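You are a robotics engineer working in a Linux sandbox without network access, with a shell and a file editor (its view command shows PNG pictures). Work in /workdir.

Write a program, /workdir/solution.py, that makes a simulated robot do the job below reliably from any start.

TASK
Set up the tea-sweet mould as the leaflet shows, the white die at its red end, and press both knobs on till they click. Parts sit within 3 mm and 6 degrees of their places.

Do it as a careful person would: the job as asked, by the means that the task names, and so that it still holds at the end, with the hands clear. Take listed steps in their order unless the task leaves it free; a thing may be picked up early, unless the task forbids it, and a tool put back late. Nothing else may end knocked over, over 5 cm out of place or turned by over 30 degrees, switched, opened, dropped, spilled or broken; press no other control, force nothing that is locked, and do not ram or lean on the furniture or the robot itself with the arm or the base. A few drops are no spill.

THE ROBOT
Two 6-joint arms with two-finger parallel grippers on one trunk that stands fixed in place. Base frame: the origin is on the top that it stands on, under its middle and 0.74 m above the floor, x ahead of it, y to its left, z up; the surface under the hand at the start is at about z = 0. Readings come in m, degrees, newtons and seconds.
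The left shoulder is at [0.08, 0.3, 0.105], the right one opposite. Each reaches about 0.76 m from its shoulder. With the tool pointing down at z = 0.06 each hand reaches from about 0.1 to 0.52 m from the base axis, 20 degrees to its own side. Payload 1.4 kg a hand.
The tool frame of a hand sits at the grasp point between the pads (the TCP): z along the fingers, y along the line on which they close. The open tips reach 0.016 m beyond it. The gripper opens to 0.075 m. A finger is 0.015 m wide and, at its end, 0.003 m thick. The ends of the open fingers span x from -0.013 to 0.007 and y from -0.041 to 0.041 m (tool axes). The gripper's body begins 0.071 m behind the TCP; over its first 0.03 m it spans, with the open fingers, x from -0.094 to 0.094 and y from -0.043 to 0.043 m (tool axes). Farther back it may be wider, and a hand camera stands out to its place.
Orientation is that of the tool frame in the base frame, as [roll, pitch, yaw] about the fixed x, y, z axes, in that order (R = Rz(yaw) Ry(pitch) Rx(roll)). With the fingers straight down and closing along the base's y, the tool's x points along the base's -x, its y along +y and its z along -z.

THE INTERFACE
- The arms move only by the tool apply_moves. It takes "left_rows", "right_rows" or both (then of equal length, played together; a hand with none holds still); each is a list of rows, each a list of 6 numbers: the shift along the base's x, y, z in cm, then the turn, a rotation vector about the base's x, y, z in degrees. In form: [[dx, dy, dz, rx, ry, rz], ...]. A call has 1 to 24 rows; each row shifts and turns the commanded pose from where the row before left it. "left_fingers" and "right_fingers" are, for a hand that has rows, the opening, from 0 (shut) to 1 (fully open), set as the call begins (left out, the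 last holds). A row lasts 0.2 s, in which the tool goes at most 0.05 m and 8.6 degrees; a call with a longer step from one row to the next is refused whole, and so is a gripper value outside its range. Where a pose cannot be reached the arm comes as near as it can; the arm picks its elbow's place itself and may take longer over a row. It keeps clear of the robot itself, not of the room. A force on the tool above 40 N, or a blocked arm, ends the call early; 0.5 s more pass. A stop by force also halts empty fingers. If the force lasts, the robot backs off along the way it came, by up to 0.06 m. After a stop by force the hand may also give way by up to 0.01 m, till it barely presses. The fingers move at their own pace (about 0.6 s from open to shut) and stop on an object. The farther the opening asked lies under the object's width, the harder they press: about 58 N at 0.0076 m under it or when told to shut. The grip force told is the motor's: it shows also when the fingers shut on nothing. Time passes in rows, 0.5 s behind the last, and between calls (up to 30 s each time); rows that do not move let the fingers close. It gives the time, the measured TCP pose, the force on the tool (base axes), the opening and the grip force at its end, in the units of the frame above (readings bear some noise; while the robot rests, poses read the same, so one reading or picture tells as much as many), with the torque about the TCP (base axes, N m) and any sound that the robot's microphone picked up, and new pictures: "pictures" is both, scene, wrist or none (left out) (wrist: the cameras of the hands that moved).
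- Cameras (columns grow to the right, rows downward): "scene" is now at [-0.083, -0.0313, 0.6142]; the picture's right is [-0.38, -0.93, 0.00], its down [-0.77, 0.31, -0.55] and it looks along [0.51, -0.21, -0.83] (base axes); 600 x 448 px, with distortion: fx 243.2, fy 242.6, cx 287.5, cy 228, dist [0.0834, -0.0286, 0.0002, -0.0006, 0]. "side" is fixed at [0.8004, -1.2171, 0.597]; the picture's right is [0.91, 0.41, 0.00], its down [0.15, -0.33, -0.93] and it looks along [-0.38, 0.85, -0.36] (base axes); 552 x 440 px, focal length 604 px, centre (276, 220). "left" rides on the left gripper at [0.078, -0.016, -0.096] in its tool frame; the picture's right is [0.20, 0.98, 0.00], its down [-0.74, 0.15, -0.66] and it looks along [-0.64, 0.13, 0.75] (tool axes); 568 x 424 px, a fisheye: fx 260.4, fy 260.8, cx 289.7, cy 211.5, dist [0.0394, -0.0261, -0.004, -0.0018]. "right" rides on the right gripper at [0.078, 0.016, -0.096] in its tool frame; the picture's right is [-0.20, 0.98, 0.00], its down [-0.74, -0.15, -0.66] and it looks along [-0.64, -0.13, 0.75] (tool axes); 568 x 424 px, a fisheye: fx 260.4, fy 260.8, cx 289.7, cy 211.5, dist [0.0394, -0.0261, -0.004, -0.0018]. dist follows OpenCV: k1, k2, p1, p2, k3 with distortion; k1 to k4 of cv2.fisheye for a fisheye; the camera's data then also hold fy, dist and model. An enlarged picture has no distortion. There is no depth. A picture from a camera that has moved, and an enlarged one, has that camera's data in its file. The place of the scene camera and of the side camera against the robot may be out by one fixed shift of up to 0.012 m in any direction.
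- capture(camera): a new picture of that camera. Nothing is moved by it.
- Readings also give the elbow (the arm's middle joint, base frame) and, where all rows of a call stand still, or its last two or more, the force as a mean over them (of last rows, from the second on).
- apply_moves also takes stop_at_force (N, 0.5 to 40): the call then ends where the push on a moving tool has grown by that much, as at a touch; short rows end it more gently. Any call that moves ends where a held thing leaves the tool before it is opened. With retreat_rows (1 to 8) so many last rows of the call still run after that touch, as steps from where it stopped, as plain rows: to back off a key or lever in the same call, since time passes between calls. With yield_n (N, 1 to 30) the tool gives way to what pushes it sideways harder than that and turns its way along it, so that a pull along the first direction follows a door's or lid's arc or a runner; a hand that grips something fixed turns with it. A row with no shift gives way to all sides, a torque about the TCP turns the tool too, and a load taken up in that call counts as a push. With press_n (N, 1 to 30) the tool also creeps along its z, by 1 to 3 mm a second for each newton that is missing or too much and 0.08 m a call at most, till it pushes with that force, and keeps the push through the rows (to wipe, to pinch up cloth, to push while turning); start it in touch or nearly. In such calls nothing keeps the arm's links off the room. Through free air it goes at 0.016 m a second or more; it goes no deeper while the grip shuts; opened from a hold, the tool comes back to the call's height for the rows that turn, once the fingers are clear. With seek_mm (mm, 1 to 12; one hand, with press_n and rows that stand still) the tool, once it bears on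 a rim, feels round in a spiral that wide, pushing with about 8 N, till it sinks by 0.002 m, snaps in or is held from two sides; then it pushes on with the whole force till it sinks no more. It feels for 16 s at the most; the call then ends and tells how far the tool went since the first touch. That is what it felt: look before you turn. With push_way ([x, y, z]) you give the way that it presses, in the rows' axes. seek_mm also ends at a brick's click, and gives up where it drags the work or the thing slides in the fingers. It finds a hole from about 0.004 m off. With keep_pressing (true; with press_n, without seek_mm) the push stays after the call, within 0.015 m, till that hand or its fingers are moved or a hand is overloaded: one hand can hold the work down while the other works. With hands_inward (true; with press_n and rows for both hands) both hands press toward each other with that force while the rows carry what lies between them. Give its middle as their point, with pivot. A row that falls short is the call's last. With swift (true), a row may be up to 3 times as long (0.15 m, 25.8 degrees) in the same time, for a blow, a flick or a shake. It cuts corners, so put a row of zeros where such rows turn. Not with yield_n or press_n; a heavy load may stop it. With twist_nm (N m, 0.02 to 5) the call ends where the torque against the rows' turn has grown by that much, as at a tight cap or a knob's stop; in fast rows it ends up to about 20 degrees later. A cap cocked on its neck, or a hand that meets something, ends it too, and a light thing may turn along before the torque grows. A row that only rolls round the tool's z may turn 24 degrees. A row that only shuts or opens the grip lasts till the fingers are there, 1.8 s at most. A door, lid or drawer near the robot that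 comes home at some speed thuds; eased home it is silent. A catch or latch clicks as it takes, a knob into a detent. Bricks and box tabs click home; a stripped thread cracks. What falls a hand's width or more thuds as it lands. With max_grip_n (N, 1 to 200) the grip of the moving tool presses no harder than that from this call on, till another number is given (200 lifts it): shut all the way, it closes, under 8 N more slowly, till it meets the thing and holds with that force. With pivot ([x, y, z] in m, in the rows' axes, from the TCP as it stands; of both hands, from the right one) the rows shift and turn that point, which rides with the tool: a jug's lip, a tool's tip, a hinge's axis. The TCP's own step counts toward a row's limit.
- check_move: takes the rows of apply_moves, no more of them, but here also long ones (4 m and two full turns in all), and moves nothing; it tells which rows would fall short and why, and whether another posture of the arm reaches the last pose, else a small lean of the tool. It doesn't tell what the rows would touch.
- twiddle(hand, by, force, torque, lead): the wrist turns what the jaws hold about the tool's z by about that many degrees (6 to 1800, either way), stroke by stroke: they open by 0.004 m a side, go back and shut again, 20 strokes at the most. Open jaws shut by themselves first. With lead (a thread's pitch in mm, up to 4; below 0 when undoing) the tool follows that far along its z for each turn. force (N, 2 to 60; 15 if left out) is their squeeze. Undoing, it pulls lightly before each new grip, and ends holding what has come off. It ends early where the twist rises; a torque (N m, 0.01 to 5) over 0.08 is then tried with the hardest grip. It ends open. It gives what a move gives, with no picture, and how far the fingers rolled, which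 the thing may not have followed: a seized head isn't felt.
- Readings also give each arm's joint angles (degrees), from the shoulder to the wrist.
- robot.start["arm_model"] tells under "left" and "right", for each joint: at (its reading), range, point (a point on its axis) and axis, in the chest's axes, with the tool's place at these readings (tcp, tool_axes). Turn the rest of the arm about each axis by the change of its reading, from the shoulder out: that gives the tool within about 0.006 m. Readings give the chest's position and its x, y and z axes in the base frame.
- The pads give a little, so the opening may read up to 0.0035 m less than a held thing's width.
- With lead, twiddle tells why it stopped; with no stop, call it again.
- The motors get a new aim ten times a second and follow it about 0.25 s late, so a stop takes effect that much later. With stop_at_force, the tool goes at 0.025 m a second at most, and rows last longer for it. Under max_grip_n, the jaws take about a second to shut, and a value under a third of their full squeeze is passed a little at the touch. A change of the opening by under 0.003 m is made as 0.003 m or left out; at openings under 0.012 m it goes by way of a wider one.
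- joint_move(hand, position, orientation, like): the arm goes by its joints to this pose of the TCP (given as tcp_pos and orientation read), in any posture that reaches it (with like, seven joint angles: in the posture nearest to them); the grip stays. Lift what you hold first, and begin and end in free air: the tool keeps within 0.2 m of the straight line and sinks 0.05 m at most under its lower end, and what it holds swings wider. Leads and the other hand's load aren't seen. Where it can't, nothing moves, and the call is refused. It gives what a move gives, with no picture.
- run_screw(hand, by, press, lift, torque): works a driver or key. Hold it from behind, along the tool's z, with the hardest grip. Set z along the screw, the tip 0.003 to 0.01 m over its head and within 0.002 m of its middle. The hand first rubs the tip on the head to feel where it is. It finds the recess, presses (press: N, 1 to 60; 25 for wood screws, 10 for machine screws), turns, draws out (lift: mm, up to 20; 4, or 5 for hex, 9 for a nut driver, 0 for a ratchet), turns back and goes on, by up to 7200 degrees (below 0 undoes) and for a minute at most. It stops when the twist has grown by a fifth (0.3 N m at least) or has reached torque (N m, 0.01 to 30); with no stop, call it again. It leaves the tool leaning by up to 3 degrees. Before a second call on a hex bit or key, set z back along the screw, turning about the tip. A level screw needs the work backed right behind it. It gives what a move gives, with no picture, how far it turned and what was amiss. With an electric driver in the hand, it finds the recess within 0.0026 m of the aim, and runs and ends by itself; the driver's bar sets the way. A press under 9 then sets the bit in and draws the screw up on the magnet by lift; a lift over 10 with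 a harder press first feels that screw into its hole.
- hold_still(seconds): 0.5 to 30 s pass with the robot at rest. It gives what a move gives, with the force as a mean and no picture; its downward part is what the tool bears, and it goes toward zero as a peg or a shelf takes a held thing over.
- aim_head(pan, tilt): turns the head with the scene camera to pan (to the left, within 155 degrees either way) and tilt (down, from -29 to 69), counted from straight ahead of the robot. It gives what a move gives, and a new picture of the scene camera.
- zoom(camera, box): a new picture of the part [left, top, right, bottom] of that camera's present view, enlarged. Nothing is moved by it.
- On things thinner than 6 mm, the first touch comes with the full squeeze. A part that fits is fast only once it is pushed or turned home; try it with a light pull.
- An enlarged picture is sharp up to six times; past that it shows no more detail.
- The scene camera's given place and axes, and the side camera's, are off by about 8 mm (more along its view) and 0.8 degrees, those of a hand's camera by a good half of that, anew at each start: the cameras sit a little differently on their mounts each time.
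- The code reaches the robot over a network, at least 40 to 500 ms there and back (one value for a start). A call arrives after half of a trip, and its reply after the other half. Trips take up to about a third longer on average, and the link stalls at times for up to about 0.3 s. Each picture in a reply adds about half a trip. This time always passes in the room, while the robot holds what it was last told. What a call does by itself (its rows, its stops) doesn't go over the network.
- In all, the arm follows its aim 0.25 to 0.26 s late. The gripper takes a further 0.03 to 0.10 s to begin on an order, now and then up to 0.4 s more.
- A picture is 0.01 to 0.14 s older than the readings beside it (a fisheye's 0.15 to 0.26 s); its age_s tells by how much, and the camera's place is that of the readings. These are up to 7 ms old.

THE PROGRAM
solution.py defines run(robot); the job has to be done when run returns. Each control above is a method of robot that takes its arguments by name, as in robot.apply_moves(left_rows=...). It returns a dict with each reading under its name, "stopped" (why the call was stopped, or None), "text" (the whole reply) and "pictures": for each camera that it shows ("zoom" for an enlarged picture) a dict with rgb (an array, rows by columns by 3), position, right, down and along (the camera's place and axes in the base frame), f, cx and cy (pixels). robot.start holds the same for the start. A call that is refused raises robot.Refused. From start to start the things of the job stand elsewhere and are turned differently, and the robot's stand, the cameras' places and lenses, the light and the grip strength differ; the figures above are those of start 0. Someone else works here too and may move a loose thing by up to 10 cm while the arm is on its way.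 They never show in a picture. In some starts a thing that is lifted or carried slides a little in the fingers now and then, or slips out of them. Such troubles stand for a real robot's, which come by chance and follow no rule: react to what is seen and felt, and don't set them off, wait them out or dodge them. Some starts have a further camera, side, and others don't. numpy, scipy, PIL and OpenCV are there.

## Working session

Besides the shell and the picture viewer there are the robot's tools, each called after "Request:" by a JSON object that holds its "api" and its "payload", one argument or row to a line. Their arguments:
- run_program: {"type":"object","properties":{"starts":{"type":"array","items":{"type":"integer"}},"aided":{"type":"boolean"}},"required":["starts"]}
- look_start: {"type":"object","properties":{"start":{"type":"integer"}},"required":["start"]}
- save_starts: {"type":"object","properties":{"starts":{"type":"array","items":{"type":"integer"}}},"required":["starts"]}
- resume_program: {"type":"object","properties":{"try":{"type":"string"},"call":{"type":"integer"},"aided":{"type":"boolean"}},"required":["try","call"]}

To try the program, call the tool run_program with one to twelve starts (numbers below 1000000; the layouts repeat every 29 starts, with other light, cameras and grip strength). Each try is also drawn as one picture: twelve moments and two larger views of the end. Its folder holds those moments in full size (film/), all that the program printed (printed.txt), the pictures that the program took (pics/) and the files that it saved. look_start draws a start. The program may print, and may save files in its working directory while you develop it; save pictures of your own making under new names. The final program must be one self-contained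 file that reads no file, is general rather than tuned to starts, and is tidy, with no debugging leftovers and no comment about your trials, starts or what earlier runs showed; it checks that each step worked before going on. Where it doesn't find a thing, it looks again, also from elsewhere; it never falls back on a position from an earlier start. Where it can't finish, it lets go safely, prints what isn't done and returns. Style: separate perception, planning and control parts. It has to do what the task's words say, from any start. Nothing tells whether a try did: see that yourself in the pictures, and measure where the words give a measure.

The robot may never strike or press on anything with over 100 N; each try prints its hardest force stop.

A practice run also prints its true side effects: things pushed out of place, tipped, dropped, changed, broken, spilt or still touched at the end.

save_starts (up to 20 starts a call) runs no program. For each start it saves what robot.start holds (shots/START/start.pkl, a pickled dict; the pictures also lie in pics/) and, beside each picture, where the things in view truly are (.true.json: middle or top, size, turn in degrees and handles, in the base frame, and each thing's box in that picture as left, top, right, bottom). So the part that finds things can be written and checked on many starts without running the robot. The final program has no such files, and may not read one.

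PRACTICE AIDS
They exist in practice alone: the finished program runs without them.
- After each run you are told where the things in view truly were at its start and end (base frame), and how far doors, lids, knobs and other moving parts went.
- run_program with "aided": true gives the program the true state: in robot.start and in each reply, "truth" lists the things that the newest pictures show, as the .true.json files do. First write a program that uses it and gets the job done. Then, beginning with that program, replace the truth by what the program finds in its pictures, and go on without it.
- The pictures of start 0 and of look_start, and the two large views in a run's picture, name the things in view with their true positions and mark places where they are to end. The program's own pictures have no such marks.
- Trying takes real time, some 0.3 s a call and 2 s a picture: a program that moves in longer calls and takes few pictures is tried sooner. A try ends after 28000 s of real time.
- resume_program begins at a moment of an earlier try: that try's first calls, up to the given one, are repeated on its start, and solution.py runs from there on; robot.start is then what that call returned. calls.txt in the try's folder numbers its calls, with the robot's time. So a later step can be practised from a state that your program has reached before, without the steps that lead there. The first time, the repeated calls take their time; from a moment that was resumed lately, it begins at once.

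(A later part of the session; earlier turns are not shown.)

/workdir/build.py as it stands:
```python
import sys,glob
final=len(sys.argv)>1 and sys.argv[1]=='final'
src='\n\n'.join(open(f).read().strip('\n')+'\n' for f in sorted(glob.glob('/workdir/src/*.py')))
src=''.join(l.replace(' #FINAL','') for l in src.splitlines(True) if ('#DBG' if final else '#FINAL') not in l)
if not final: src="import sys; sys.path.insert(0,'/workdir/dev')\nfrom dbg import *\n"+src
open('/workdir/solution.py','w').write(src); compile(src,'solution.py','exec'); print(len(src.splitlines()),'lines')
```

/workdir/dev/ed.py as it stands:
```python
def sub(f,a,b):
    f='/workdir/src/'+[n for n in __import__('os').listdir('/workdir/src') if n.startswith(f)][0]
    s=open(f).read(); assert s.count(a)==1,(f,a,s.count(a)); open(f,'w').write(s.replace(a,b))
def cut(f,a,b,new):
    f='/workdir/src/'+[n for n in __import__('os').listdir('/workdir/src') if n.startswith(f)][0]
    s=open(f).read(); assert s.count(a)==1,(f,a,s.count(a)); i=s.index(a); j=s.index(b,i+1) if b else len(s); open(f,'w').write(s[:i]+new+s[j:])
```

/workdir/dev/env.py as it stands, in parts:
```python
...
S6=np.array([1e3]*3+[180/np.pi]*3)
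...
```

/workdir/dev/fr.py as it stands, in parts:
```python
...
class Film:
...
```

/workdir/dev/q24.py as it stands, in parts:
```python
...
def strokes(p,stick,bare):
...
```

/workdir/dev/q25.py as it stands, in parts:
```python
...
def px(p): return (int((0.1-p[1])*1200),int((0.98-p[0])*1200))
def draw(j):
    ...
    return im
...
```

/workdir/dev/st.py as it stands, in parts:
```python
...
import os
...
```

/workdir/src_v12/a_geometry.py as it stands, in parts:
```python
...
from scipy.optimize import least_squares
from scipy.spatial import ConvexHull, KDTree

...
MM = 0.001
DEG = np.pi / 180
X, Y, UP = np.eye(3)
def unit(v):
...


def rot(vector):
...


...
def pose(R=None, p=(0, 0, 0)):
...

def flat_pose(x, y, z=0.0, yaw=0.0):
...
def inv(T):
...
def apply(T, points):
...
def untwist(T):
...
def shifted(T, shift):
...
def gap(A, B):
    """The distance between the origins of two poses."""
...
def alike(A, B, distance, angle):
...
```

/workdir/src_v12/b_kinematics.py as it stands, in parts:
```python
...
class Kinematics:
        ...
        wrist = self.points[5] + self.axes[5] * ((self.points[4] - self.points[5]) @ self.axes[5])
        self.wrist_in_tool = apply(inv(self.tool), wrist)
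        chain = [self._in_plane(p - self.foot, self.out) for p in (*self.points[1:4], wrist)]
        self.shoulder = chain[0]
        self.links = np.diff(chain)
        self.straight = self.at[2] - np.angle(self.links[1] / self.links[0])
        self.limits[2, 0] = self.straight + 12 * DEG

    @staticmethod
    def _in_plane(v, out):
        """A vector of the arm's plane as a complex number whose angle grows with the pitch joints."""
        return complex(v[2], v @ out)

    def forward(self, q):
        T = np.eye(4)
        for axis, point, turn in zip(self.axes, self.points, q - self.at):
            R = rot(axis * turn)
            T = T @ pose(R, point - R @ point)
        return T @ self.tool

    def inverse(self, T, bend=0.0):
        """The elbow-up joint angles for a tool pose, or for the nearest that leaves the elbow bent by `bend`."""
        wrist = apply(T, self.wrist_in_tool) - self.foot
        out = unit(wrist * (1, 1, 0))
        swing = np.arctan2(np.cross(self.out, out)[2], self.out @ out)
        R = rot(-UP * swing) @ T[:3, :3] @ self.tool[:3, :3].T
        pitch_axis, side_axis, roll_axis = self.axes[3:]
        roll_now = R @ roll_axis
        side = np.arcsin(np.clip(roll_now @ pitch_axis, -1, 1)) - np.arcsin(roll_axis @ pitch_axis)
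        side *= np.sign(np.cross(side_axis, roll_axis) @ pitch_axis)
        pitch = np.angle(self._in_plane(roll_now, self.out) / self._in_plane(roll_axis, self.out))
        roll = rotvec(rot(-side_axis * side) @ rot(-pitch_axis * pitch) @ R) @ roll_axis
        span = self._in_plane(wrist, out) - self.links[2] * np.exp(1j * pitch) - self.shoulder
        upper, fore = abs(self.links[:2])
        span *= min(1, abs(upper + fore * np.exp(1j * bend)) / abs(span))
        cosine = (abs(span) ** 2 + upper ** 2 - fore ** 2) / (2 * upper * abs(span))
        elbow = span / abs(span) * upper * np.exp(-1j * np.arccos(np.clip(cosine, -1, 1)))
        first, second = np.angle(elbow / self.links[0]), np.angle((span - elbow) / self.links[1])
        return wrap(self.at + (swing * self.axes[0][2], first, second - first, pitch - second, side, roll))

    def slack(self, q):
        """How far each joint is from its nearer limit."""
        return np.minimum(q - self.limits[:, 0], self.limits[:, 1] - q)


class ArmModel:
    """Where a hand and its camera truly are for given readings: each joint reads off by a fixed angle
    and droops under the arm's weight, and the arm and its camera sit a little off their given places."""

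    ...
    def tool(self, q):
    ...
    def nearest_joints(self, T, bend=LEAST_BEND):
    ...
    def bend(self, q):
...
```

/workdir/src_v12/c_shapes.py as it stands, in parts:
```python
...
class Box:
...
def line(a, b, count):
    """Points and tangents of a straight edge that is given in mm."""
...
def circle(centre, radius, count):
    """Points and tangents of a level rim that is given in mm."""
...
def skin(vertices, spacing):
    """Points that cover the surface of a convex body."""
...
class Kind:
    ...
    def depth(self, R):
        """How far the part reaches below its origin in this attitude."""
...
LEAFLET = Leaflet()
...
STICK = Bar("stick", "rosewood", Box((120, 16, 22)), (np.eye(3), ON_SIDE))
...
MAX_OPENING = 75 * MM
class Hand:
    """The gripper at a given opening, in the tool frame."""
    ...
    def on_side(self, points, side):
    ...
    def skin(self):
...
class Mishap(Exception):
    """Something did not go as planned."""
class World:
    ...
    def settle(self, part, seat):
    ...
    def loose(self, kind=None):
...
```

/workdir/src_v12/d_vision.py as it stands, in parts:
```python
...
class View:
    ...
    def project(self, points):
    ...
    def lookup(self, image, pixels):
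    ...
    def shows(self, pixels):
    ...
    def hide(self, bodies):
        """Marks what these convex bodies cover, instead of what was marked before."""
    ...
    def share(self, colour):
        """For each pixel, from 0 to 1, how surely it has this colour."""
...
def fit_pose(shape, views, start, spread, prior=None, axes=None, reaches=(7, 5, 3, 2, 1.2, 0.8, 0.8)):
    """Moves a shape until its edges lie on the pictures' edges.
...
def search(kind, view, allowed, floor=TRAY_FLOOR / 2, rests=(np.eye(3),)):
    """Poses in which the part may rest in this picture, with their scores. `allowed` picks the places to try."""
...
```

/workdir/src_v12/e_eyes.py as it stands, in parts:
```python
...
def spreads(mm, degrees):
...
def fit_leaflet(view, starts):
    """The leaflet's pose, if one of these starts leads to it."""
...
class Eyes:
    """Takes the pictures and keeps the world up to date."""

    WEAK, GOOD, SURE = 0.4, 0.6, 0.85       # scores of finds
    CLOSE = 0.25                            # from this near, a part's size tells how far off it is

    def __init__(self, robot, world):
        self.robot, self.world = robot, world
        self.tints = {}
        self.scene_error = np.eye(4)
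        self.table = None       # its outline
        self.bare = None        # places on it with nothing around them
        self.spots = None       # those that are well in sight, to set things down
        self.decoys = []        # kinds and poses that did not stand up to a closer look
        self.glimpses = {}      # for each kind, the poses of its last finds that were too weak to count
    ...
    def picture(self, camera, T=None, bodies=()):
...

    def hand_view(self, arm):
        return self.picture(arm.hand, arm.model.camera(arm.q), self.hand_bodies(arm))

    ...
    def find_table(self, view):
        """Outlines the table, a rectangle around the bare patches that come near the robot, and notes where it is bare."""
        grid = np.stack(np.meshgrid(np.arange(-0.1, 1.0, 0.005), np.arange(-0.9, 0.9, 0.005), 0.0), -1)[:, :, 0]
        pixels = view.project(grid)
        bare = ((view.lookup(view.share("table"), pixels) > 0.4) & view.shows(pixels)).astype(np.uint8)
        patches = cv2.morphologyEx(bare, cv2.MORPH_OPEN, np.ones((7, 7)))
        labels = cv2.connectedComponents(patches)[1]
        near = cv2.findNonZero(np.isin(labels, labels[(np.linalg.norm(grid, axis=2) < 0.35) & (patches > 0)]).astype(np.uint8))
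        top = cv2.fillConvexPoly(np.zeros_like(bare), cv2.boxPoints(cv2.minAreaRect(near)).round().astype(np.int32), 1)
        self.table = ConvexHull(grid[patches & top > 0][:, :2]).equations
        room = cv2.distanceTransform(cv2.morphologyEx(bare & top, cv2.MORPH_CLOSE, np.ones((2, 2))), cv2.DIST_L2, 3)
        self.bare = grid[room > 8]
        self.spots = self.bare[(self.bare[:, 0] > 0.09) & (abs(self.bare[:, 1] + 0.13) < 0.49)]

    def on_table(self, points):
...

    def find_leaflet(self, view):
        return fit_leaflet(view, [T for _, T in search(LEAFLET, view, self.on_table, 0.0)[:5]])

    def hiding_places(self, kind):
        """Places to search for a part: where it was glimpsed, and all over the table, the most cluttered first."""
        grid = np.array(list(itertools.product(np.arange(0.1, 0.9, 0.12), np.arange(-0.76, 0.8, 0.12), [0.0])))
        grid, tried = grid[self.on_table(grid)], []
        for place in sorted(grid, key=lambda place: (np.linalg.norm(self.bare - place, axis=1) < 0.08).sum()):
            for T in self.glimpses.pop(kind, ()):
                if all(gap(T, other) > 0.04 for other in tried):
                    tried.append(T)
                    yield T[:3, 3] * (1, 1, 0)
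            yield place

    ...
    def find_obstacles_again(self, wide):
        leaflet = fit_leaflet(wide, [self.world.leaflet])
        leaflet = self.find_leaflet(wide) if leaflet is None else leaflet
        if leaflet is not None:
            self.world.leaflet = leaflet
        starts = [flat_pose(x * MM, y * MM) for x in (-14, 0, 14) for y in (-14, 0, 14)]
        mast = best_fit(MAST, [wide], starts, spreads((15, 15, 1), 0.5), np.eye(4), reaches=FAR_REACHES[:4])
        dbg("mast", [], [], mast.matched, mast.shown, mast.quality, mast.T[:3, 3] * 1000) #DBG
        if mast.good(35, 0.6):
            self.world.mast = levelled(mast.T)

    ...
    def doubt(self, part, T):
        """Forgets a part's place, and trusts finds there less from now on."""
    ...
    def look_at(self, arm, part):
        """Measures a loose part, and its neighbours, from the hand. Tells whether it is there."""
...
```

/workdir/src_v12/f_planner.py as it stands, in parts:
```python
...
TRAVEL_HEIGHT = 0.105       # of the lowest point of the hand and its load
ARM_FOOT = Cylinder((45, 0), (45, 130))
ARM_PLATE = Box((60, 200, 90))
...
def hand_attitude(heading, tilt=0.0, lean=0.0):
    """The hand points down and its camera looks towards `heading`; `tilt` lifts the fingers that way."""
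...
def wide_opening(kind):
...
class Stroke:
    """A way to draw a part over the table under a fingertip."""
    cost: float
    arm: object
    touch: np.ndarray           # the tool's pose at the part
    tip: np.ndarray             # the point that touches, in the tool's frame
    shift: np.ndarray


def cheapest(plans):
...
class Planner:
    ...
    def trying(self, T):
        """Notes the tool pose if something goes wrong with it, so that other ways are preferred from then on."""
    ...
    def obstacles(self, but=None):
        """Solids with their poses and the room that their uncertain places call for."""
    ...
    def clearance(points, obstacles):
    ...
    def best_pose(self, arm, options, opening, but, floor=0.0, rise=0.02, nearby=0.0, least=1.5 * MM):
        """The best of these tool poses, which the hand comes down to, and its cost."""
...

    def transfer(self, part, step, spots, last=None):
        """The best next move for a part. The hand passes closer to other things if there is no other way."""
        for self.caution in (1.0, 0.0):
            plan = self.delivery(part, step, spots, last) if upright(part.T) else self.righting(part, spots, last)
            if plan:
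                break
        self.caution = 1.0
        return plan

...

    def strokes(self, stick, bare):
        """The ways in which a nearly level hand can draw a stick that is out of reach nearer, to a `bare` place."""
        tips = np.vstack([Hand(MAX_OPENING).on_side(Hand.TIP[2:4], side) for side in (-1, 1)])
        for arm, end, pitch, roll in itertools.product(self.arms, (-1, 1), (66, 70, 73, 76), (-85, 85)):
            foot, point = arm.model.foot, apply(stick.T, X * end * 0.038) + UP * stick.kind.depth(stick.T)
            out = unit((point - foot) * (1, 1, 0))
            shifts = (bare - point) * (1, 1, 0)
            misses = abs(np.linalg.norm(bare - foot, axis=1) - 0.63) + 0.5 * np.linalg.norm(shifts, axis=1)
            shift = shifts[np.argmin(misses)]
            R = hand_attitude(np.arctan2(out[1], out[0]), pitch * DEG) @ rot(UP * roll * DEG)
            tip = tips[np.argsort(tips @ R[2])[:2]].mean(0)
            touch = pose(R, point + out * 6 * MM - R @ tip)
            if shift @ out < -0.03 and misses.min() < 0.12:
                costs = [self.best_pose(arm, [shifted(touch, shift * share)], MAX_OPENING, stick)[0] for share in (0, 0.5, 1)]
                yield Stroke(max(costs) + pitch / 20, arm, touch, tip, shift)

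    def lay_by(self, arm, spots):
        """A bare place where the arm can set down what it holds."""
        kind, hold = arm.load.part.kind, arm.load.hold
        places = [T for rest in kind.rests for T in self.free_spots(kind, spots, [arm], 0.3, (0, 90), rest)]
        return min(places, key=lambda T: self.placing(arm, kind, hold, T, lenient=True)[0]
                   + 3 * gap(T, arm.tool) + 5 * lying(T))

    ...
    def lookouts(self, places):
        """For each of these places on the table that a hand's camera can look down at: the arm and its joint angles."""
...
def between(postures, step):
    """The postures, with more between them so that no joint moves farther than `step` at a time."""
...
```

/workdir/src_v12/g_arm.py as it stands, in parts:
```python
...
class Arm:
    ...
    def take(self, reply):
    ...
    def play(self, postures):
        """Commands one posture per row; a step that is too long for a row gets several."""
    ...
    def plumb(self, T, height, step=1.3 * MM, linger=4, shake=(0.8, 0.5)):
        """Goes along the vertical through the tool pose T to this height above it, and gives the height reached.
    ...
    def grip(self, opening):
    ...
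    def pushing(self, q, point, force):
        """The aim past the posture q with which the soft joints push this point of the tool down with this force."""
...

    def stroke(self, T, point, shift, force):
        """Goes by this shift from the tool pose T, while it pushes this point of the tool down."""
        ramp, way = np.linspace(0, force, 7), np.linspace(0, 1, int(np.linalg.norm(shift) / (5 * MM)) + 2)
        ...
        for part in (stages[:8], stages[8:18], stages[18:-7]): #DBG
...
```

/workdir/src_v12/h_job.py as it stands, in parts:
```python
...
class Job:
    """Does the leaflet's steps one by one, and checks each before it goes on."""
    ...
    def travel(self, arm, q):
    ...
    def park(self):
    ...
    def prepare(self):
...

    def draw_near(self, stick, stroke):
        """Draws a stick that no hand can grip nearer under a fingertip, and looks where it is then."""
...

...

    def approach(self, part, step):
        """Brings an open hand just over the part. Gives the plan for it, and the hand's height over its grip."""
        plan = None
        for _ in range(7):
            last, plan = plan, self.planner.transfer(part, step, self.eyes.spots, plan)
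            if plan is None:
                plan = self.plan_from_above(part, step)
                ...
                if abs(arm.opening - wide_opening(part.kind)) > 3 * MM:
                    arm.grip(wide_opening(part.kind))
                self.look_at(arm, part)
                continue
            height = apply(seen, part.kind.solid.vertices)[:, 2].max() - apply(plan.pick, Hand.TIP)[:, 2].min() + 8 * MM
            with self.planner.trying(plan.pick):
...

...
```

```bash
cd /workdir/dev; cat > /tmp/e.py <<'E'
from ed import *
sub('a_',"from scipy.spatial import","from scipy.sparse import csgraph, csr_matrix\nfrom scipy.spatial import")
# ---- eyes
sub('e_',"""    CLOSE = 0.25                            # from this near, a part's size tells how far off it is
""","""    CLOSE = 0.25                            # from this near, a part's size tells how far off it is
    GRID = np.stack(np.meshgrid(np.arange(-0.1, 1.0, 0.005), np.arange(-0.9, 0.9, 0.005), 0.0), -1)[:, :, 0]
""")
sub('e_',"""        grid = np.stack(np.meshgrid(np.arange(-0.1, 1.0, 0.005), np.arange(-0.9, 0.9, 0.005), 0.0), -1)[:, :, 0]
        pixels = view.project(grid)
""","""        grid, pixels = self.GRID, view.project(self.GRID)
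""")
sub('e_',"""    def hand_view(self, arm):
""","""    @staticmethod
    def arm_bodies(arm):
        wrist, block = apply(arm.tool, arm.model.kinematics.wrist_in_tool), Box((120, 120, 120)).vertices
        joints = [arm.model.foot + UP * 0.1, arm.reply[arm.hand + "_elbow"], wrist, arm.tool[:3, 3]]
        return [np.vstack([block + a, block + b]) for a, b in zip(joints, joints[1:])]

    def hand_view(self, arm):
""")
cut('e_',"    def find_leaflet(self, view):","    def hiding_places",'''    def clutter_around(self, part):
        """The places on and around the table that are not bare, other than those that this part hides."""
        view = self.picture("scene", bodies=[apply(part.T, part.kind.solid.vertices * 1.15)])
        pixels = view.project(self.GRID)
        taken = ((view.lookup(view.share("table"), pixels) < 0.4) & view.shows(pixels)).astype(np.uint8)
        taken = cv2.morphologyEx(taken, cv2.MORPH_OPEN, np.ones((2, 2))).ravel() > 0
        places = self.GRID.reshape(-1, 3)
        return places[taken | ~self.on_table(places)]

    def find_leaflet(self, view):
        """The leaflet's pose: near its last one, or else anywhere on the table."""
        near = None if self.world.leaflet is None else fit_leaflet(view, [self.world.leaflet])
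        return fit_leaflet(view, [T for _, T in search(LEAFLET, view, self.on_table, 0.0)[:5]]) if near is None else near

    def follow_leaflet(self, arms):
        """Looks past the arms whether the leaflet has been moved."""
        view = self.picture("scene", bodies=[body for arm in arms for body in self.arm_bodies(arm)])
        poses = [T for T in (self.world.leaflet, self.find_leaflet(view)) if T is not None]
        fits = [fit_pose(LEAFLET, [view], T, spreads(2, 0.3), reaches=(5, 4)) for T in poses]
        dbg("follow", [view], [(LEAFLET, poses[-1])], [(round(f.quality, 2), f.shown) for f in fits], untwist(inv(poses[0]) @ poses[-1]) * S6) #DBG
        if fits[-1].quality > fits[0].quality + 0.12:
            self.world.leaflet = poses[-1]

''')
sub('e_',"""        leaflet = fit_leaflet(wide, [self.world.leaflet])
        leaflet = self.find_leaflet(wide) if leaflet is None else leaflet
""","""        leaflet = self.find_leaflet(wide)
""")
# ---- planner
sub('f_',"""    shift: np.ndarray

""","""    way: np.ndarray             # the shifts that it goes through

""")
sub('f_','''    def transfer(self, part, step, spots, last=None):
        """The best next move for a part. The hand passes closer to other things if there is no other way."""
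        for self.caution in (1.0, 0.0):''','''    def transfer(self, part, step, spots, last=None, cautions=(1.0, 0.0)):
        """The best next move for a part. The hand passes closer to other things if there is no other way."""
        for self.caution in cautions:''')
cut('f_',"    def strokes(self, stick, bare):","    def lay_by",'''    @staticmethod
    def slides(stick, foot, clutter):
        """Ways over bare table that bring a stick ever nearer to an arm's foot, each with its length. Narrows count longer."""
        steps = np.arange(-32, 33) * 12 * MM
        shifts = np.array(list(itertools.product(steps, steps, [0.0])))
        spine, start = apply(stick.T, line((-60, 0, 0), (60, 0, 0), 8)[0]) * (1, 1, 0), len(shifts) // 2
        room = KDTree(clutter).query(shifts[:, None] + spine)[0].min(1) - STICK.width / 2
        ranges = np.linalg.norm(spine.mean(0) + shifts - foot, axis=1)
        tolls = 1 + 30 * np.exp(-room / (5 * MM)) + 100 * (ranges > ranges[start] + 8 * MM)
        a, b = KDTree(shifts).query_pairs(18 * MM, output_type="ndarray").T
        links = np.linalg.norm(shifts[a] - shifts[b], axis=1) * (tolls[a] + tolls[b]) / 2
        lengths, previous = csgraph.dijkstra(csr_matrix((links, (a, b)), (len(shifts),) * 2), False, start, True)
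        lengths += 0.4 * np.exp(-room / (15 * MM))
        for gain in np.arange(0.02, 0.26, 0.025):
            way = [np.argmin(lengths + 9 * (ranges > ranges[start] - gain))]
            while way[-1] != start:
                way.append(previous[way[-1]])
            if lengths[way[0]] < 1 and len(way) > 1:
                yield lengths[way[0]], shifts[way[::-1]]

    def touches(self, arm, stick, way):
        """The strokes in which a nearly level hand draws a stick along this way."""
        tips = np.vstack([Hand(MAX_OPENING).on_side(Hand.TIP[2:4], side) for side in (-1, 1)])
        for end, pitch, roll in itertools.product((-1, 1), (66, 70, 73, 76), (-85, 85)):
            point = apply(stick.T, X * end * 0.038) + UP * stick.kind.depth(stick.T)
            out = unit((point - arm.model.foot) * (1, 1, 0))
            R = hand_attitude(np.arctan2(out[1], out[0]), pitch * DEG) @ rot(UP * roll * DEG)
            tip = tips[np.argsort(tips @ R[2])[:2]].mean(0)
            touch = pose(R, point + out * 6 * MM - R @ tip)
            costs = [self.best_pose(arm, [shifted(touch, shift)], MAX_OPENING, stick)[0] for shift in (*way[::4], way[-1])]
            yield Stroke(max(costs) + pitch / 20, arm, touch, tip, way)

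    def drawing(self, stick, step, clutter, spots):
        """The best stroke to bring a stick that no hand can take to a place where one can."""
        start, plans = stick.T, []
        arm = min(self.arms, key=lambda arm: gap(start, pose(p=arm.model.foot)))
        for length, way in self.slides(stick, arm.model.foot, clutter):
            stroke = cheapest(self.touches(arm, stick, way))
            dbg("slide", [], [], length, way[-1] * 1000, stroke and stroke.cost) #DBG
            if stroke:
                stick.T = shifted(start, way[-1])
                onward = self.transfer(stick, step, spots, cautions=(2.0,))
                dbg("   onward", [], [], onward and (round(onward.cost, 1), onward.spot is not None)) #DBG
                stick.T = start
                plans.append(replace(stroke, cost=stroke.cost + 12 * length + (onward.cost if onward else 40)))
        return cheapest(plans)

''')
# ---- arm
cut('g_',"    def stroke(self, T, point, shift, force):",None,'''    def stroke(self, T, point, way, force):
        """Goes through these shifts from the tool pose T, while it pushes this point of the tool down."""
        ramp = np.linspace(0, force, 7)
        stages = [(way[0], push) for push in ramp] + [(shift, force) for shift in between(way, 5 * MM)]
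        stages += [(way[-1], push) for push in ramp[::-1]]
        self.play([self.pushing(self.model.nearest_joints(shifted(T, shift)), point, push) for shift, push in stages])
''')
# ---- job
cut('h_',"    def draw_near(self, stick, stroke):","    def approach",'''    def draw_near(self, stick, step):
        """Draws a stick that no hand can take nearer under a fingertip."""
        self.park()
        self.eyes.follow_leaflet(self.arms)
        stroke = self.planner.drawing(stick, step, self.eyes.clutter_around(stick), self.eyes.spots)
        if stroke is None:
            return
        arm, seen = stroke.arm, stick.T
        dbg("draw", [], [], stroke.cost, np.degrees(arm.model.joints(stroke.touch)), stroke.way[-1] * 1000, stick.T[:3, 3] * 1000) #DBG
        with self.planner.trying(stroke.touch):
            self.travel(arm, arm.model.nearest_joints(shifted(stroke.touch, UP * 0.04)))
            arm.grip(MAX_OPENING)
            self.look_at(arm, stick)
            if not alike(seen, stick.T, 20 * MM, 12 * DEG):
                raise Mishap("the stick is not where it was")
            touch = shifted(stroke.touch, (stick.T - seen)[:3, 3] * (1, 1, 0))
            arm.settle(shifted(touch, UP * 8 * MM), 3 * MM)
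            stick.T = shifted(stick.T, stroke.way[-1])
            arm.stroke(touch, stroke.tip, stroke.way, self.STROKE)
            arm.plumb(arm.tool, 0.05, 4 * MM, 2, (0.7, 0.7))

    def plan_from_above(self, part, step):
        """Takes a closer look at a part that seems impossible to take, and plans again."""
        for arm, q in self.planner.lookouts([part.T[:3, 3] * (1, 1, 0)]):
            self.travel(arm, q)
            self.look_at(arm, part)
        plan = self.planner.transfer(part, step, self.eyes.spots)
        if plan is None and part.kind is STICK:
            self.draw_near(part, step)
            plan = self.planner.transfer(part, step, self.eyes.spots)
        if plan is None:
            self.eyes.doubt(part, part.T)
            raise Mishap(f"no hand can take the {part.kind.name}")
        return plan

''')
sub('h_',"""        plan = None
        for _ in range(7):
            last, plan""","""        plan = None
        self.eyes.follow_leaflet(self.arms)
        for _ in range(7):
            last, plan""")
sub('h_',"""                    arm.grip(wide_opening(part.kind))
                self.look_at(arm, part)
                continue""","""                    arm.grip(wide_opening(part.kind))
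                self.eyes.follow_leaflet(self.arms)
                self.look_at(arm, part)
                continue""")
E
PYTHONPATH=. python /tmp/e.py; cd ..; cat > dev/q27.py <<'E'
__name__='x'; exec(open('/workdir/dev/fr.py').read())
shutil.rmtree('/workdir/v/dbg',ignore_errors=True)
exec(open('/workdir/dev/q25.py').read().split('\n',1)[1].split("if __name__")[0])
F=Film('044_start381'); j=Job(F); j.prepare(); w=j.world
for a in j.arms: a.take(F.start)
near,far=sorted(w.loose(STICK),key=lambda p:p.T[0,3]); w.settle(near,j.steps[0].seat)
allp=sorted(glob.glob('/workdir/runs/044_start381/pics/*.png'))
def use(n): F.pics=[p for p in allp if int(os.path.basename(p).split('_')[0])==n]*3
ims=[]
for n,T in ((30,far.T),(107,far.T),(154,flat_pose(.731,-.241,.011,117*DEG))):
    use(n); far.T=T; t=time.time(); j.eyes.follow_leaflet([]); print('t',time.time()-t); cl=j.eyes.clutter_around(far); t=time.time()
    s=j.planner.drawing(far,j.steps[1],cl,j.eyes.spots); print('t',time.time()-t, s and (s.cost,s.way[-1],np.degrees(s.arm.model.joints(s.touch))))
    j.eyes.bare=[]; im=draw(j)
    for b in cl: cv2.circle(im,px(b),1,(120,120,255),-1)
    for _,way in j.planner.slides(far,j.arms[0].model.foot,cl): cv2.polylines(im,[np.array([px(T[:3,3]+x) for x in way])],False,(0,160,0))
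    if s: cv2.polylines(im,[cv2.convexHull(np.array([px(p) for p in apply(shifted(T,s.way[-1]),STICK.solid.vertices)]))],True,(255,0,0),2)
    ims.append(im[50:650,250:900])
cv2.imwrite('v/map.png',cv2.resize(np.hstack(ims),None,fx=.61,fy=.61,interpolation=cv2.INTER_AREA))
E
timeout 570 python dev/q27.py 2>&1 | cut -c1-200 | sed -n '/^\[30 .*follow/,$p;/Error/p;/File/p' | head -90
```

```text
[30 0s] follow: [(0.77, 120), (0.77, 120)] [-0.    0.01  0.    0.    0.    0.  ]
t 0.1465010643005371
[30 0s] slide: 0.07 [-24.  24.   0.] 5.3
[30 0s]    onward: None
[30 0s] slide: 0.11 [-48.  60.   0.] None
[30 0s] slide: 0.2 [-84.  72.   0.] 6.54
[30 0s]    onward: None
[30 0s] slide: 0.33 [-108.   84.    0.] None
[30 0s] slide: 0.69 [-192. -288.    0.] 5.3
[30 0s]    onward: (6.9, True)
[30 0s] slide: 0.71 [-216. -276.    0.] 5.3
[30 0s]    onward: (5.7, False)
[30 0s] slide: 0.74 [-240. -264.    0.] 5.3
[30 0s]    onward: (4.9, False)
[30 0s] slide: 0.75 [-264. -264.    0.] 5.3
[30 0s]    onward: (3.9, False)
[30 0s] slide: 0.78 [-288. -252.    0.] 5.3
[30 0s]    onward: (3.4, False)
[30 0s] slide: 0.8 [-300. -228.    0.] 5.3
[30 0s]    onward: (3.2, False)
t 7.435506105422974 (18.104389858329185, array([-0.29, -0.25,  0.  ]), array([  6.45,  72.74,  44.18, -11.4 ,  93.72, -81.39]))
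[107 0s] leaflet: [0.77]
[107 0s] follow: [(0.13, 120), (0.77, 120)] [ 50.14 -29.89   0.     0.     0.     7.49]
t 0.11946368217468262
[107 0s] slide: 0.07 [-24.  24.   0.] None
[107 0s] slide: 0.15 [-48.  36.   0.] 7.1
[107 0s]    onward: None
[107 0s] slide: 0.26 [-72.  48.   0.] 7.1
[107 0s]    onward: None
[107 0s] slide: 0.67 [-168. -288.    0.] 7.66
[107 0s]    onward: (8.0, True)
[107 0s] slide: 0.69 [-192. -288.    0.] 7.66
[107 0s]    onward: (6.9, True)
[107 0s] slide: 0.71 [-216. -276.    0.] 7.66
[107 0s]    onward: (5.7, False)
[107 0s] slide: 0.74 [-240. -264.    0.] 7.66
[107 0s]    onward: (4.9, False)
[107 0s] slide: 0.75 [-264. -264.    0.] 7.66
[107 0s]    onward: (3.9, False)
[107 0s] slide: 0.78 [-288. -252.    0.] 7.66
[107 0s]    onward: (3.4, False)
[107 0s] slide: 0.8 [-300. -228.    0.] 7.66
[107 0s]    onward: (3.2, False)
t 8.427366256713867 (20.45734765241816, array([-0.29, -0.25,  0.  ]), array([ -1.54,  72.8 ,  44.14, -11.42,  85.9 ,  86.59]))
[154 0s] leaflet: [0.77]
[154 0s] follow: [(0.77, 120), (0.77, 120)] [-2.11  0.74  0.    0.    0.   -0.04]
t 0.12076926231384277
[154 0s] slide: 0.35 [-24.  12.   0.] 3.89
[154 0s]    onward: None
t 1.4953901767730713 (48.0846557836543, array([-0.02,  0.01,  0.  ]), array([-1.96, 59.12, 62.08, -5.53, 85.86, 85.8 ]))
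```

View /workdir/v/map.png

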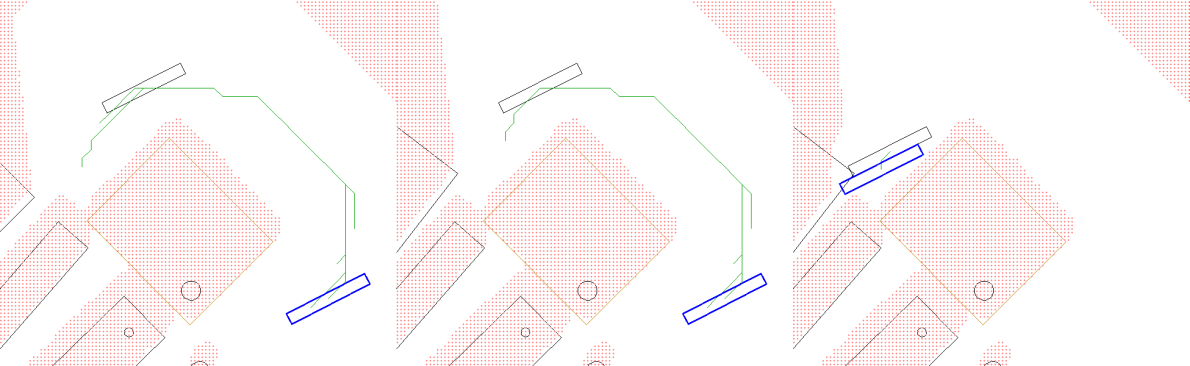

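```bash
cd /workdir/dev; cat > /tmp/e.py <<'E'
from ed import *
cut('e_',"    def clutter_around(self, part):","    def find_leaflet",'''    def clutter_around(self, part):
        """The places on and around the table that are not seen to be bare, other than those that this part hides."""
        view = self.picture("scene", bodies=[apply(self.world.leaflet, LEAFLET.solid.vertices)])
        pixels, places = view.project(self.GRID), self.GRID.reshape(-1, 3)
        taken = (view.lookup(view.share("table"), pixels) < 0.4) | ~view.shows(pixels)
        view.hide([apply(part.T, part.kind.solid.vertices * 1.15)])
        taken = cv2.morphologyEx((taken & view.shows(pixels)).astype(np.uint8), cv2.MORPH_OPEN, np.ones((2, 2)))
        return places[(taken.ravel() > 0) | ~self.on_table(places)]

''')
sub('f_',"100 * (ranges > ranges[start] + 8 * MM)","100 * (ranges > max(ranges[start] + 8 * MM, STROKE_RANGE))")
sub('f_',"ARM_FOOT = Cyl","STROKE_RANGE = 0.775        # how far from an arm's foot a stick can be under its fingertip\nARM_FOOT = Cyl")
sub('f_',"if lengths[way[0]] < 1 and len(way) > 1:","if lengths[way[0]] < 1.6 and len(way) > 1:")
E
PYTHONPATH=. python /tmp/e.py; cd ..; timeout 570 python dev/q27.py 2>&1 | cut -c1-200 | sed -n '/^\[154 .*follow/,$p;/Error/p;/File/p' | head -40; sed -n 94,135p dev/dbg.py
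```

```text
[154 0s] follow: [(0.77, 120), (0.77, 120)] [-2.09  0.75  0.    0.    0.   -0.04]
t 0.1434187889099121
[154 0s] slide: 0.7 [-24.  12.   0.] 3.89
[154 0s]    onward: None
[154 0s] slide: 0.74 [-120. -360.    0.] None
[154 0s] slide: 0.76 [-144. -348.    0.] None
[154 0s] slide: 0.78 [-156. -324.    0.] None
[154 0s] slide: 0.8 [-192. -336.    0.] None
[154 0s] slide: 0.83 [-216. -324.    0.] None
[154 0s] slide: 0.85 [-228. -300.    0.] None
[154 0s] slide: 0.88 [-264. -312.    0.] None
[154 0s] slide: 0.91 [-288. -300.    0.] None
[154 0s] slide: 0.94 [-312. -288.    0.] None
t 3.5901520252227783 (52.27124489902379, array([-0.02,  0.01,  0.  ]), array([-1.96, 59.12, 62.08, -5.53, 85.86, 85.8 ]))
def dbg_final(robot):
    if 'truth' not in robot.start: return
    T={(t['name'],*t['centre']):t for t in robot.capture(camera='scene')['truth']}.values()
    b=[t for t in T if 'mould base' in t['name']][0]; a=np.radians(b['yaw']); R=np.array([[np.cos(a),np.sin(a),0],[-np.sin(a),np.cos(a),0],[0,0,1]])
    seats={'stick':[(-135,33),(135,33)],'six-hole':[(0,54)],'knob':[(-160,77.5),(160,77.5)],**{c:[(x,36)] for c,x in zip("white yellow green pink blue black".split(),range(-105,106,42))}}; out_=[]
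    for k,S in seats.items():
        for t in T:
            if k in t['name'] and ('die' in t['name'] or k in('stick','six-hole') or 'wooden knob' in t['name']):
                p=R@(np.array(t['centre'])-(*b['centre'][:2],0))*1000; out_.append(f"{k} {min(np.linalg.norm(p-(x,0,z)) for x,z in S):.1f}"+(f" tilt {t['tilt']}" if t['tilt']>3 else ''))
    print('TRUTH',', '.join(out_))
DROPPED=set()
def dbg_drop(job,plan,part):
    f='/workdir/dev/drop.txt'; names=open(f).read().split() if os.path.exists(f) else []
    if part.kind.name.split()[0] not in names or id(part) in DROPPED: return
    DROPPED.add(id(part)); g=sys._getframe(1).f_globals; arm=plan.arm; T=g['shifted'](arm.tool,g['UP']*.075)
    arm.straight(T,.02)
    if part.kind.round and 'topple' in names:
        H=arm.held; k=len(DROPPED); opts=[g['shifted'](g['pose'](g['rot'](arm.tool[:3,1]*s*.85)@arm.tool[:3,:3],arm.tool[:3,3]),-g['UP']*.01*(k%3)) for s in (-1,1)]
        arm.straight(min(opts,key=lambda P:job.planner.strain(arm.model,P)),.02)
    if part.kind.name=='stick':
        H=arm.held; opts=[g['shifted'](H@g['pose'](g['rot'](g['X']*s*1.15))@arm.load.hold,-g['UP']*.04) for s in (-1,1)]
        arm.straight(min(opts,key=lambda P:job.planner.strain(arm.model,P)),.02)
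    arm.grip(.075); arm.grip(.075); arm.adrift=True; raise g['Mishap']('practice drop')
def dbg_enough(left):
    f='/workdir/dev/stop.txt'; t=open(f).read().strip() if os.path.exists(f) else ''
    return bool(t) and len(left)<=int(t)
def dbg_peek(job,arm,tag,name='stick'):
    """With dev/peek.txt: pictures and truth of a part at this moment."""
    if not os.path.exists('/workdir/dev/peek.txt'): return
    g=sys._getframe(1).f_globals; r=job.robot.capture(camera=arm.hand); v=job.eyes.picture('scene')
    p=g['apply'](arm.tool,[(x,y,z) for x in(-.06,.06) for y in(-.06,.06) for z in(-.06,.06)]); z=job.eyes.enlarged('scene',v,p)
    t=[t for t in r.get('truth',[]) if name in t['name']]; t=sorted(t,key=lambda t:np.linalg.norm(np.array(t['centre'])-arm.tool[:3,3]))[:1]
    globals()['project_edges']=g['project_edges']
    dbg('peek '+tag,[job.eyes.hand_view(arm),z],[],[(np.array(a['centre'])*1000,a.get('tilt'),a.get('yaw')) for a in t],'tool',arm.tool[:3,3]*1000,arm.tool[:3,2],arm.tool[:3,1],arm.opening*1000,arm.reply[arm.hand+'_contact_force'])
    if tag=='end' and open('/workdir/dev/peek.txt').read().strip()=='once': os._exit(0)
FORGOT=set()
def _names(): f='/workdir/dev/drop.txt'; return open(f).read().split() if os.path.exists(f) else []
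def dbg_forget(part):
    key='forget-'+part.kind.name.split()[0]
    if key in _names() and key not in FORGOT and part.seat is None: FORGOT.add(key); raise sys._getframe(1).f_globals['Mishap']('practice '+key)
def dbg_offcentre(job,arm,goal,mould):
    if 'offcentre' in _names() and job.world.seated(arm.load.part.kind):
```

```bash
cd /workdir/dev; cat > /tmp/e.py <<'E'
from ed import *
sub('f_',"spots, last=None, cautions=(1.0, 0.0)):","spots, last=None):")
sub('f_',"for self.caution in cautions:","for self.caution in (1.0, 0.0):")
sub('f_',"STROKE_RANGE = 0.775 ","STROKE_RANGE = 0.765 ")
sub('f_',"            out = unit((point - arm.model.foot) * (1, 1, 0))\n            R = hand","            out = unit(max((point + way - arm.model.foot) * (1, 1, 0), key=np.linalg.norm))\n            R = hand")
cut('f_',"            if stroke:\n                stick.T","    def lay_by",'''            stick.T = shifted(start, way[-1])
            onward = stroke and self.transfer(stick, step, spots)
            dbg("   onward", [], [], onward and (round(onward.cost, 1), onward.spot is not None)) #DBG
            stick.T = start
            if onward:
                plans.append(replace(stroke, cost=stroke.cost + 12 * length + onward.cost))
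        return cheapest(plans)

''')
E
PYTHONPATH=. python /tmp/e.py; cd ..; timeout 570 python dev/q27.py 2>&1 | cut -c1-200 | sed -n '/^\[30 .*follow/,$p;/Error/p;/File/p' | paste - - | cut -c1-220 | head -60
```

```text
[30 0s] follow: [(0.77, 120), (0.77, 120)] [-0.    0.01  0.    0.    0.    0.  ]	t 0.13332724571228027
[30 0s] slide: 0.07 [-24.  24.   0.] 5.3	[30 0s]    onward: None
[30 0s] slide: 0.12 [-48.  60.   0.] 6.47	[30 0s]    onward: None
[30 0s] slide: 0.21 [-84.  72.   0.] 6.54	[30 0s]    onward: (15.0, True)
[30 0s] slide: 0.44 [-108.   72.    0.] None	[30 0s]    onward: None
[30 0s] slide: 0.69 [-192. -288.    0.] 5.76	[30 0s]    onward: (6.8, False)
[30 0s] slide: 0.71 [-216. -276.    0.] 5.76	[30 0s]    onward: (5.6, False)
[30 0s] slide: 0.74 [-240. -264.    0.] 5.76	[30 0s]    onward: (4.8, False)
[30 0s] slide: 0.75 [-264. -264.    0.] 5.76	[30 0s]    onward: (3.9, False)
[30 0s] slide: 0.78 [-288. -252.    0.] 5.76	[30 0s]    onward: (3.4, False)
[30 0s] slide: 0.8 [-300. -228.    0.] 5.76	[30 0s]    onward: (3.2, False)
t 11.274405241012573 (18.568876312098066, array([-0.29, -0.25,  0.  ]), array([  0.47,  70.82,  48.13, -13.37,  95.09,  88.88]))	[107 0s] leaflet: [0.77]
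[107 0s] follow: [(0.13, 120), (0.77, 120)] [ 50.14 -29.89   0.     0.     0.     7.49]	t 0.125197172164917
[107 0s] slide: 0.07 [-24.  24.   0.] None	[107 0s]    onward: None
[107 0s] slide: 0.15 [-48.  36.   0.] 7.1	[107 0s]    onward: None
[107 0s] slide: 0.32 [-72.  48.   0.] 7.1	[107 0s]    onward: None
[107 0s] slide: 0.67 [-168. -288.    0.] None	[107 0s]    onward: None
[107 0s] slide: 0.69 [-192. -288.    0.] None	[107 0s]    onward: None
[107 0s] slide: 0.71 [-216. -276.    0.] None	[107 0s]    onward: None
[107 0s] slide: 0.74 [-240. -264.    0.] None	[107 0s]    onward: None
[107 0s] slide: 0.75 [-264. -264.    0.] None	[107 0s]    onward: None
[107 0s] slide: 0.78 [-288. -252.    0.] None	[107 0s]    onward: None
[107 0s] slide: 0.8 [-300. -228.    0.] None	[107 0s]    onward: None
t 6.319523334503174 None	[154 0s] leaflet: [0.77]
[154 0s] follow: [(0.77, 120), (0.77, 120)] [-2.09  0.75  0.    0.    0.   -0.04]	t 0.14357209205627441
[154 0s] slide: 0.7 [-24.  12.   0.] 3.89	[154 0s]    onward: None
t 2.7527732849121094 None	
```

```bash
cd /workdir; python - <<'E'
s=open('dev/q27.py').read().split("ims=[]")[0]+'''
use(107); j.eyes.follow_leaflet([]); cl=j.eyes.clutter_around(far); P=j.planner; arm=j.arms[0]; stick=far
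way=list(P.slides(far,arm.model.foot,cl))[-2][1]; print(len(way), (np.linalg.norm(far.T[:3,3]+way-arm.model.foot,axis=1)*1e3).round())
for s,(end,pitch,roll) in zip(P.touches(arm,far,way),itertools.product((-1, 1), (66, 70, 73, 76), (-85, 85))):
    o=[]
    for sh in way[:21:4]:
        T=shifted(s.touch,sh); pts=apply(T,Hand(MAX_OPENING).skin()); q=arm.model.joints(T)
        o.append('%3.0f/%3.0f'%(arm.model.bend(q)/DEG,1e3*P.clearance(np.vstack([pts+UP*z for z in (0,.015,.035,.06)]),P.obstacles(far))))
    print(end,pitch,roll,round(s.cost,1),'low %.0f body %.0f'%(pts[:,2].min()*1e3,pts[-len(Hand.BODY_SKIN):,2].min()*1e3),' '.join(o))
'''
open('dev/q28.py','w').write(s)
E
timeout 500 python dev/q28.py 2>&1 | tail -19 | cut -c1-260
```

```text
[107 0s] leaflet: [0.77]
[107 0s] follow: [(0.13, 120), (0.77, 120)] [ 50.14 -29.89   0.     0.     0.     7.49]
37 [764. 764. 764. 765. 766. 767. 768. 769. 771. 760. 762. 764. 766. 769. 760. 751. 742. 734. 726. 719. 711. 704. 698. 691. 680. 670. 659. 648. 637. 626. 616. 605. 594. 584. 573. 557. 541.]
-1 66 -85 inf low 21 body 46  -0/ 50  -0/ 50  -0/ 50  -0/ 50  -0/ 50  17/ 50
-1 66 85 inf low 21 body 46  -0/ 36  -0/ 50  -0/ 50  -0/ 50  -0/ 50  -0/ 50
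-1 70 -85 inf low 21 body 41  -0/ 50  -0/ 50  -0/ 50  -0/ 50  -0/ 50  29/ 50
-1 70 85 inf low 21 body 41  -0/ 32  -0/ 50  -0/ 50  -0/ 50  -0/ 50  12/ 50
-1 73 -85 inf low 17 body 37  -0/ 50  -0/ 50  -0/ 50  -0/ 50  -0/ 50  35/ 50
-1 73 85 inf low 17 body 37  -0/ 30  -0/ 50  -0/ 50  -0/ 50  -0/ 50  23/ 50
-1 76 -85 inf low 13 body 33  -0/ 50  -0/ 50  -0/ 50  -0/ 50  -0/ 50  40/ 50
-1 76 85 inf low 13 body 33  -0/ 28  -0/ 50  -0/ 50  -0/ 50  -0/ 50  29/ 50
1 66 -85 inf low 21 body 46  -0/ -3  -0/ 29  -0/ 50  -0/ 50  38/ 50  57/ 50
1 66 85 inf low 21 body 46  -0/ -7  -0/ 26  -0/ 50  -0/ 50  26/ 50  45/ 50
1 70 -85 inf low 21 body 41  -0/ -5   6/ 28  10/ 50  23/ 50  45/ 50  62/ 50
1 70 85 inf low 21 body 41  22/ -9  19/ 24  10/ 50  14/ 50  36/ 50  51/ 50
1 73 -85 inf low 17 body 37  13/ -6  20/ 27  22/ 50  31/ 50  49/ 50  65/ 50
1 73 85 inf low 17 body 37  29/-11  28/ 22  22/ 50  24/ 50  40/ 50  55/ 50
1 76 -85 inf low 13 body 33  22/ -8  27/ 25  28/ 50  36/ 50  52/ 50  68/ 50
1 76 85 inf low 13 body 33  34/-13  33/ 20  28/ 50  30/ 50  44/ 50  58/ 44
```

```bash
cd /workdir/dev; cat > /tmp/e.py <<'E'
from ed import *
sub('f_',"for end, pitch, roll in itertools.product((-1, 1), (66, 70, 73, 76), (-85, 85)):","for end, pitch, roll, aim in itertools.product((-1, 1), (66, 70, 73, 76), (-85, 85), way[[0, len(way) // 4]]):")
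sub('f_',"out = unit(max((point + way - arm.model.foot) * (1, 1, 0), key=np.linalg.norm))","out = unit((point + aim - arm.model.foot) * (1, 1, 0))")
E
PYTHONPATH=. python /tmp/e.py; cd ..; timeout 570 python dev/q27.py 2>&1 | cut -c1-200 | sed -n '/^\[30 .*follow/,$p;/Error/p;/File/p' | grep "^t \|Error"; echo 9 > dev/stop.txt; python build.py
```

```text
t 0.14108943939208984
t 13.498570680618286 (18.104381323875284, array([-0.29, -0.25,  0.  ]), array([  6.45,  72.74,  44.18, -11.4 ,  93.72, -81.39]))
t 0.14062261581420898
t 12.831475734710693 (20.460367919052572, array([-0.29, -0.25,  0.  ]), array([ -1.54,  72.8 ,  44.14, -11.42,  85.9 ,  86.59]))
t 0.14962267875671387
t 2.864751100540161 None
2532 lines
```

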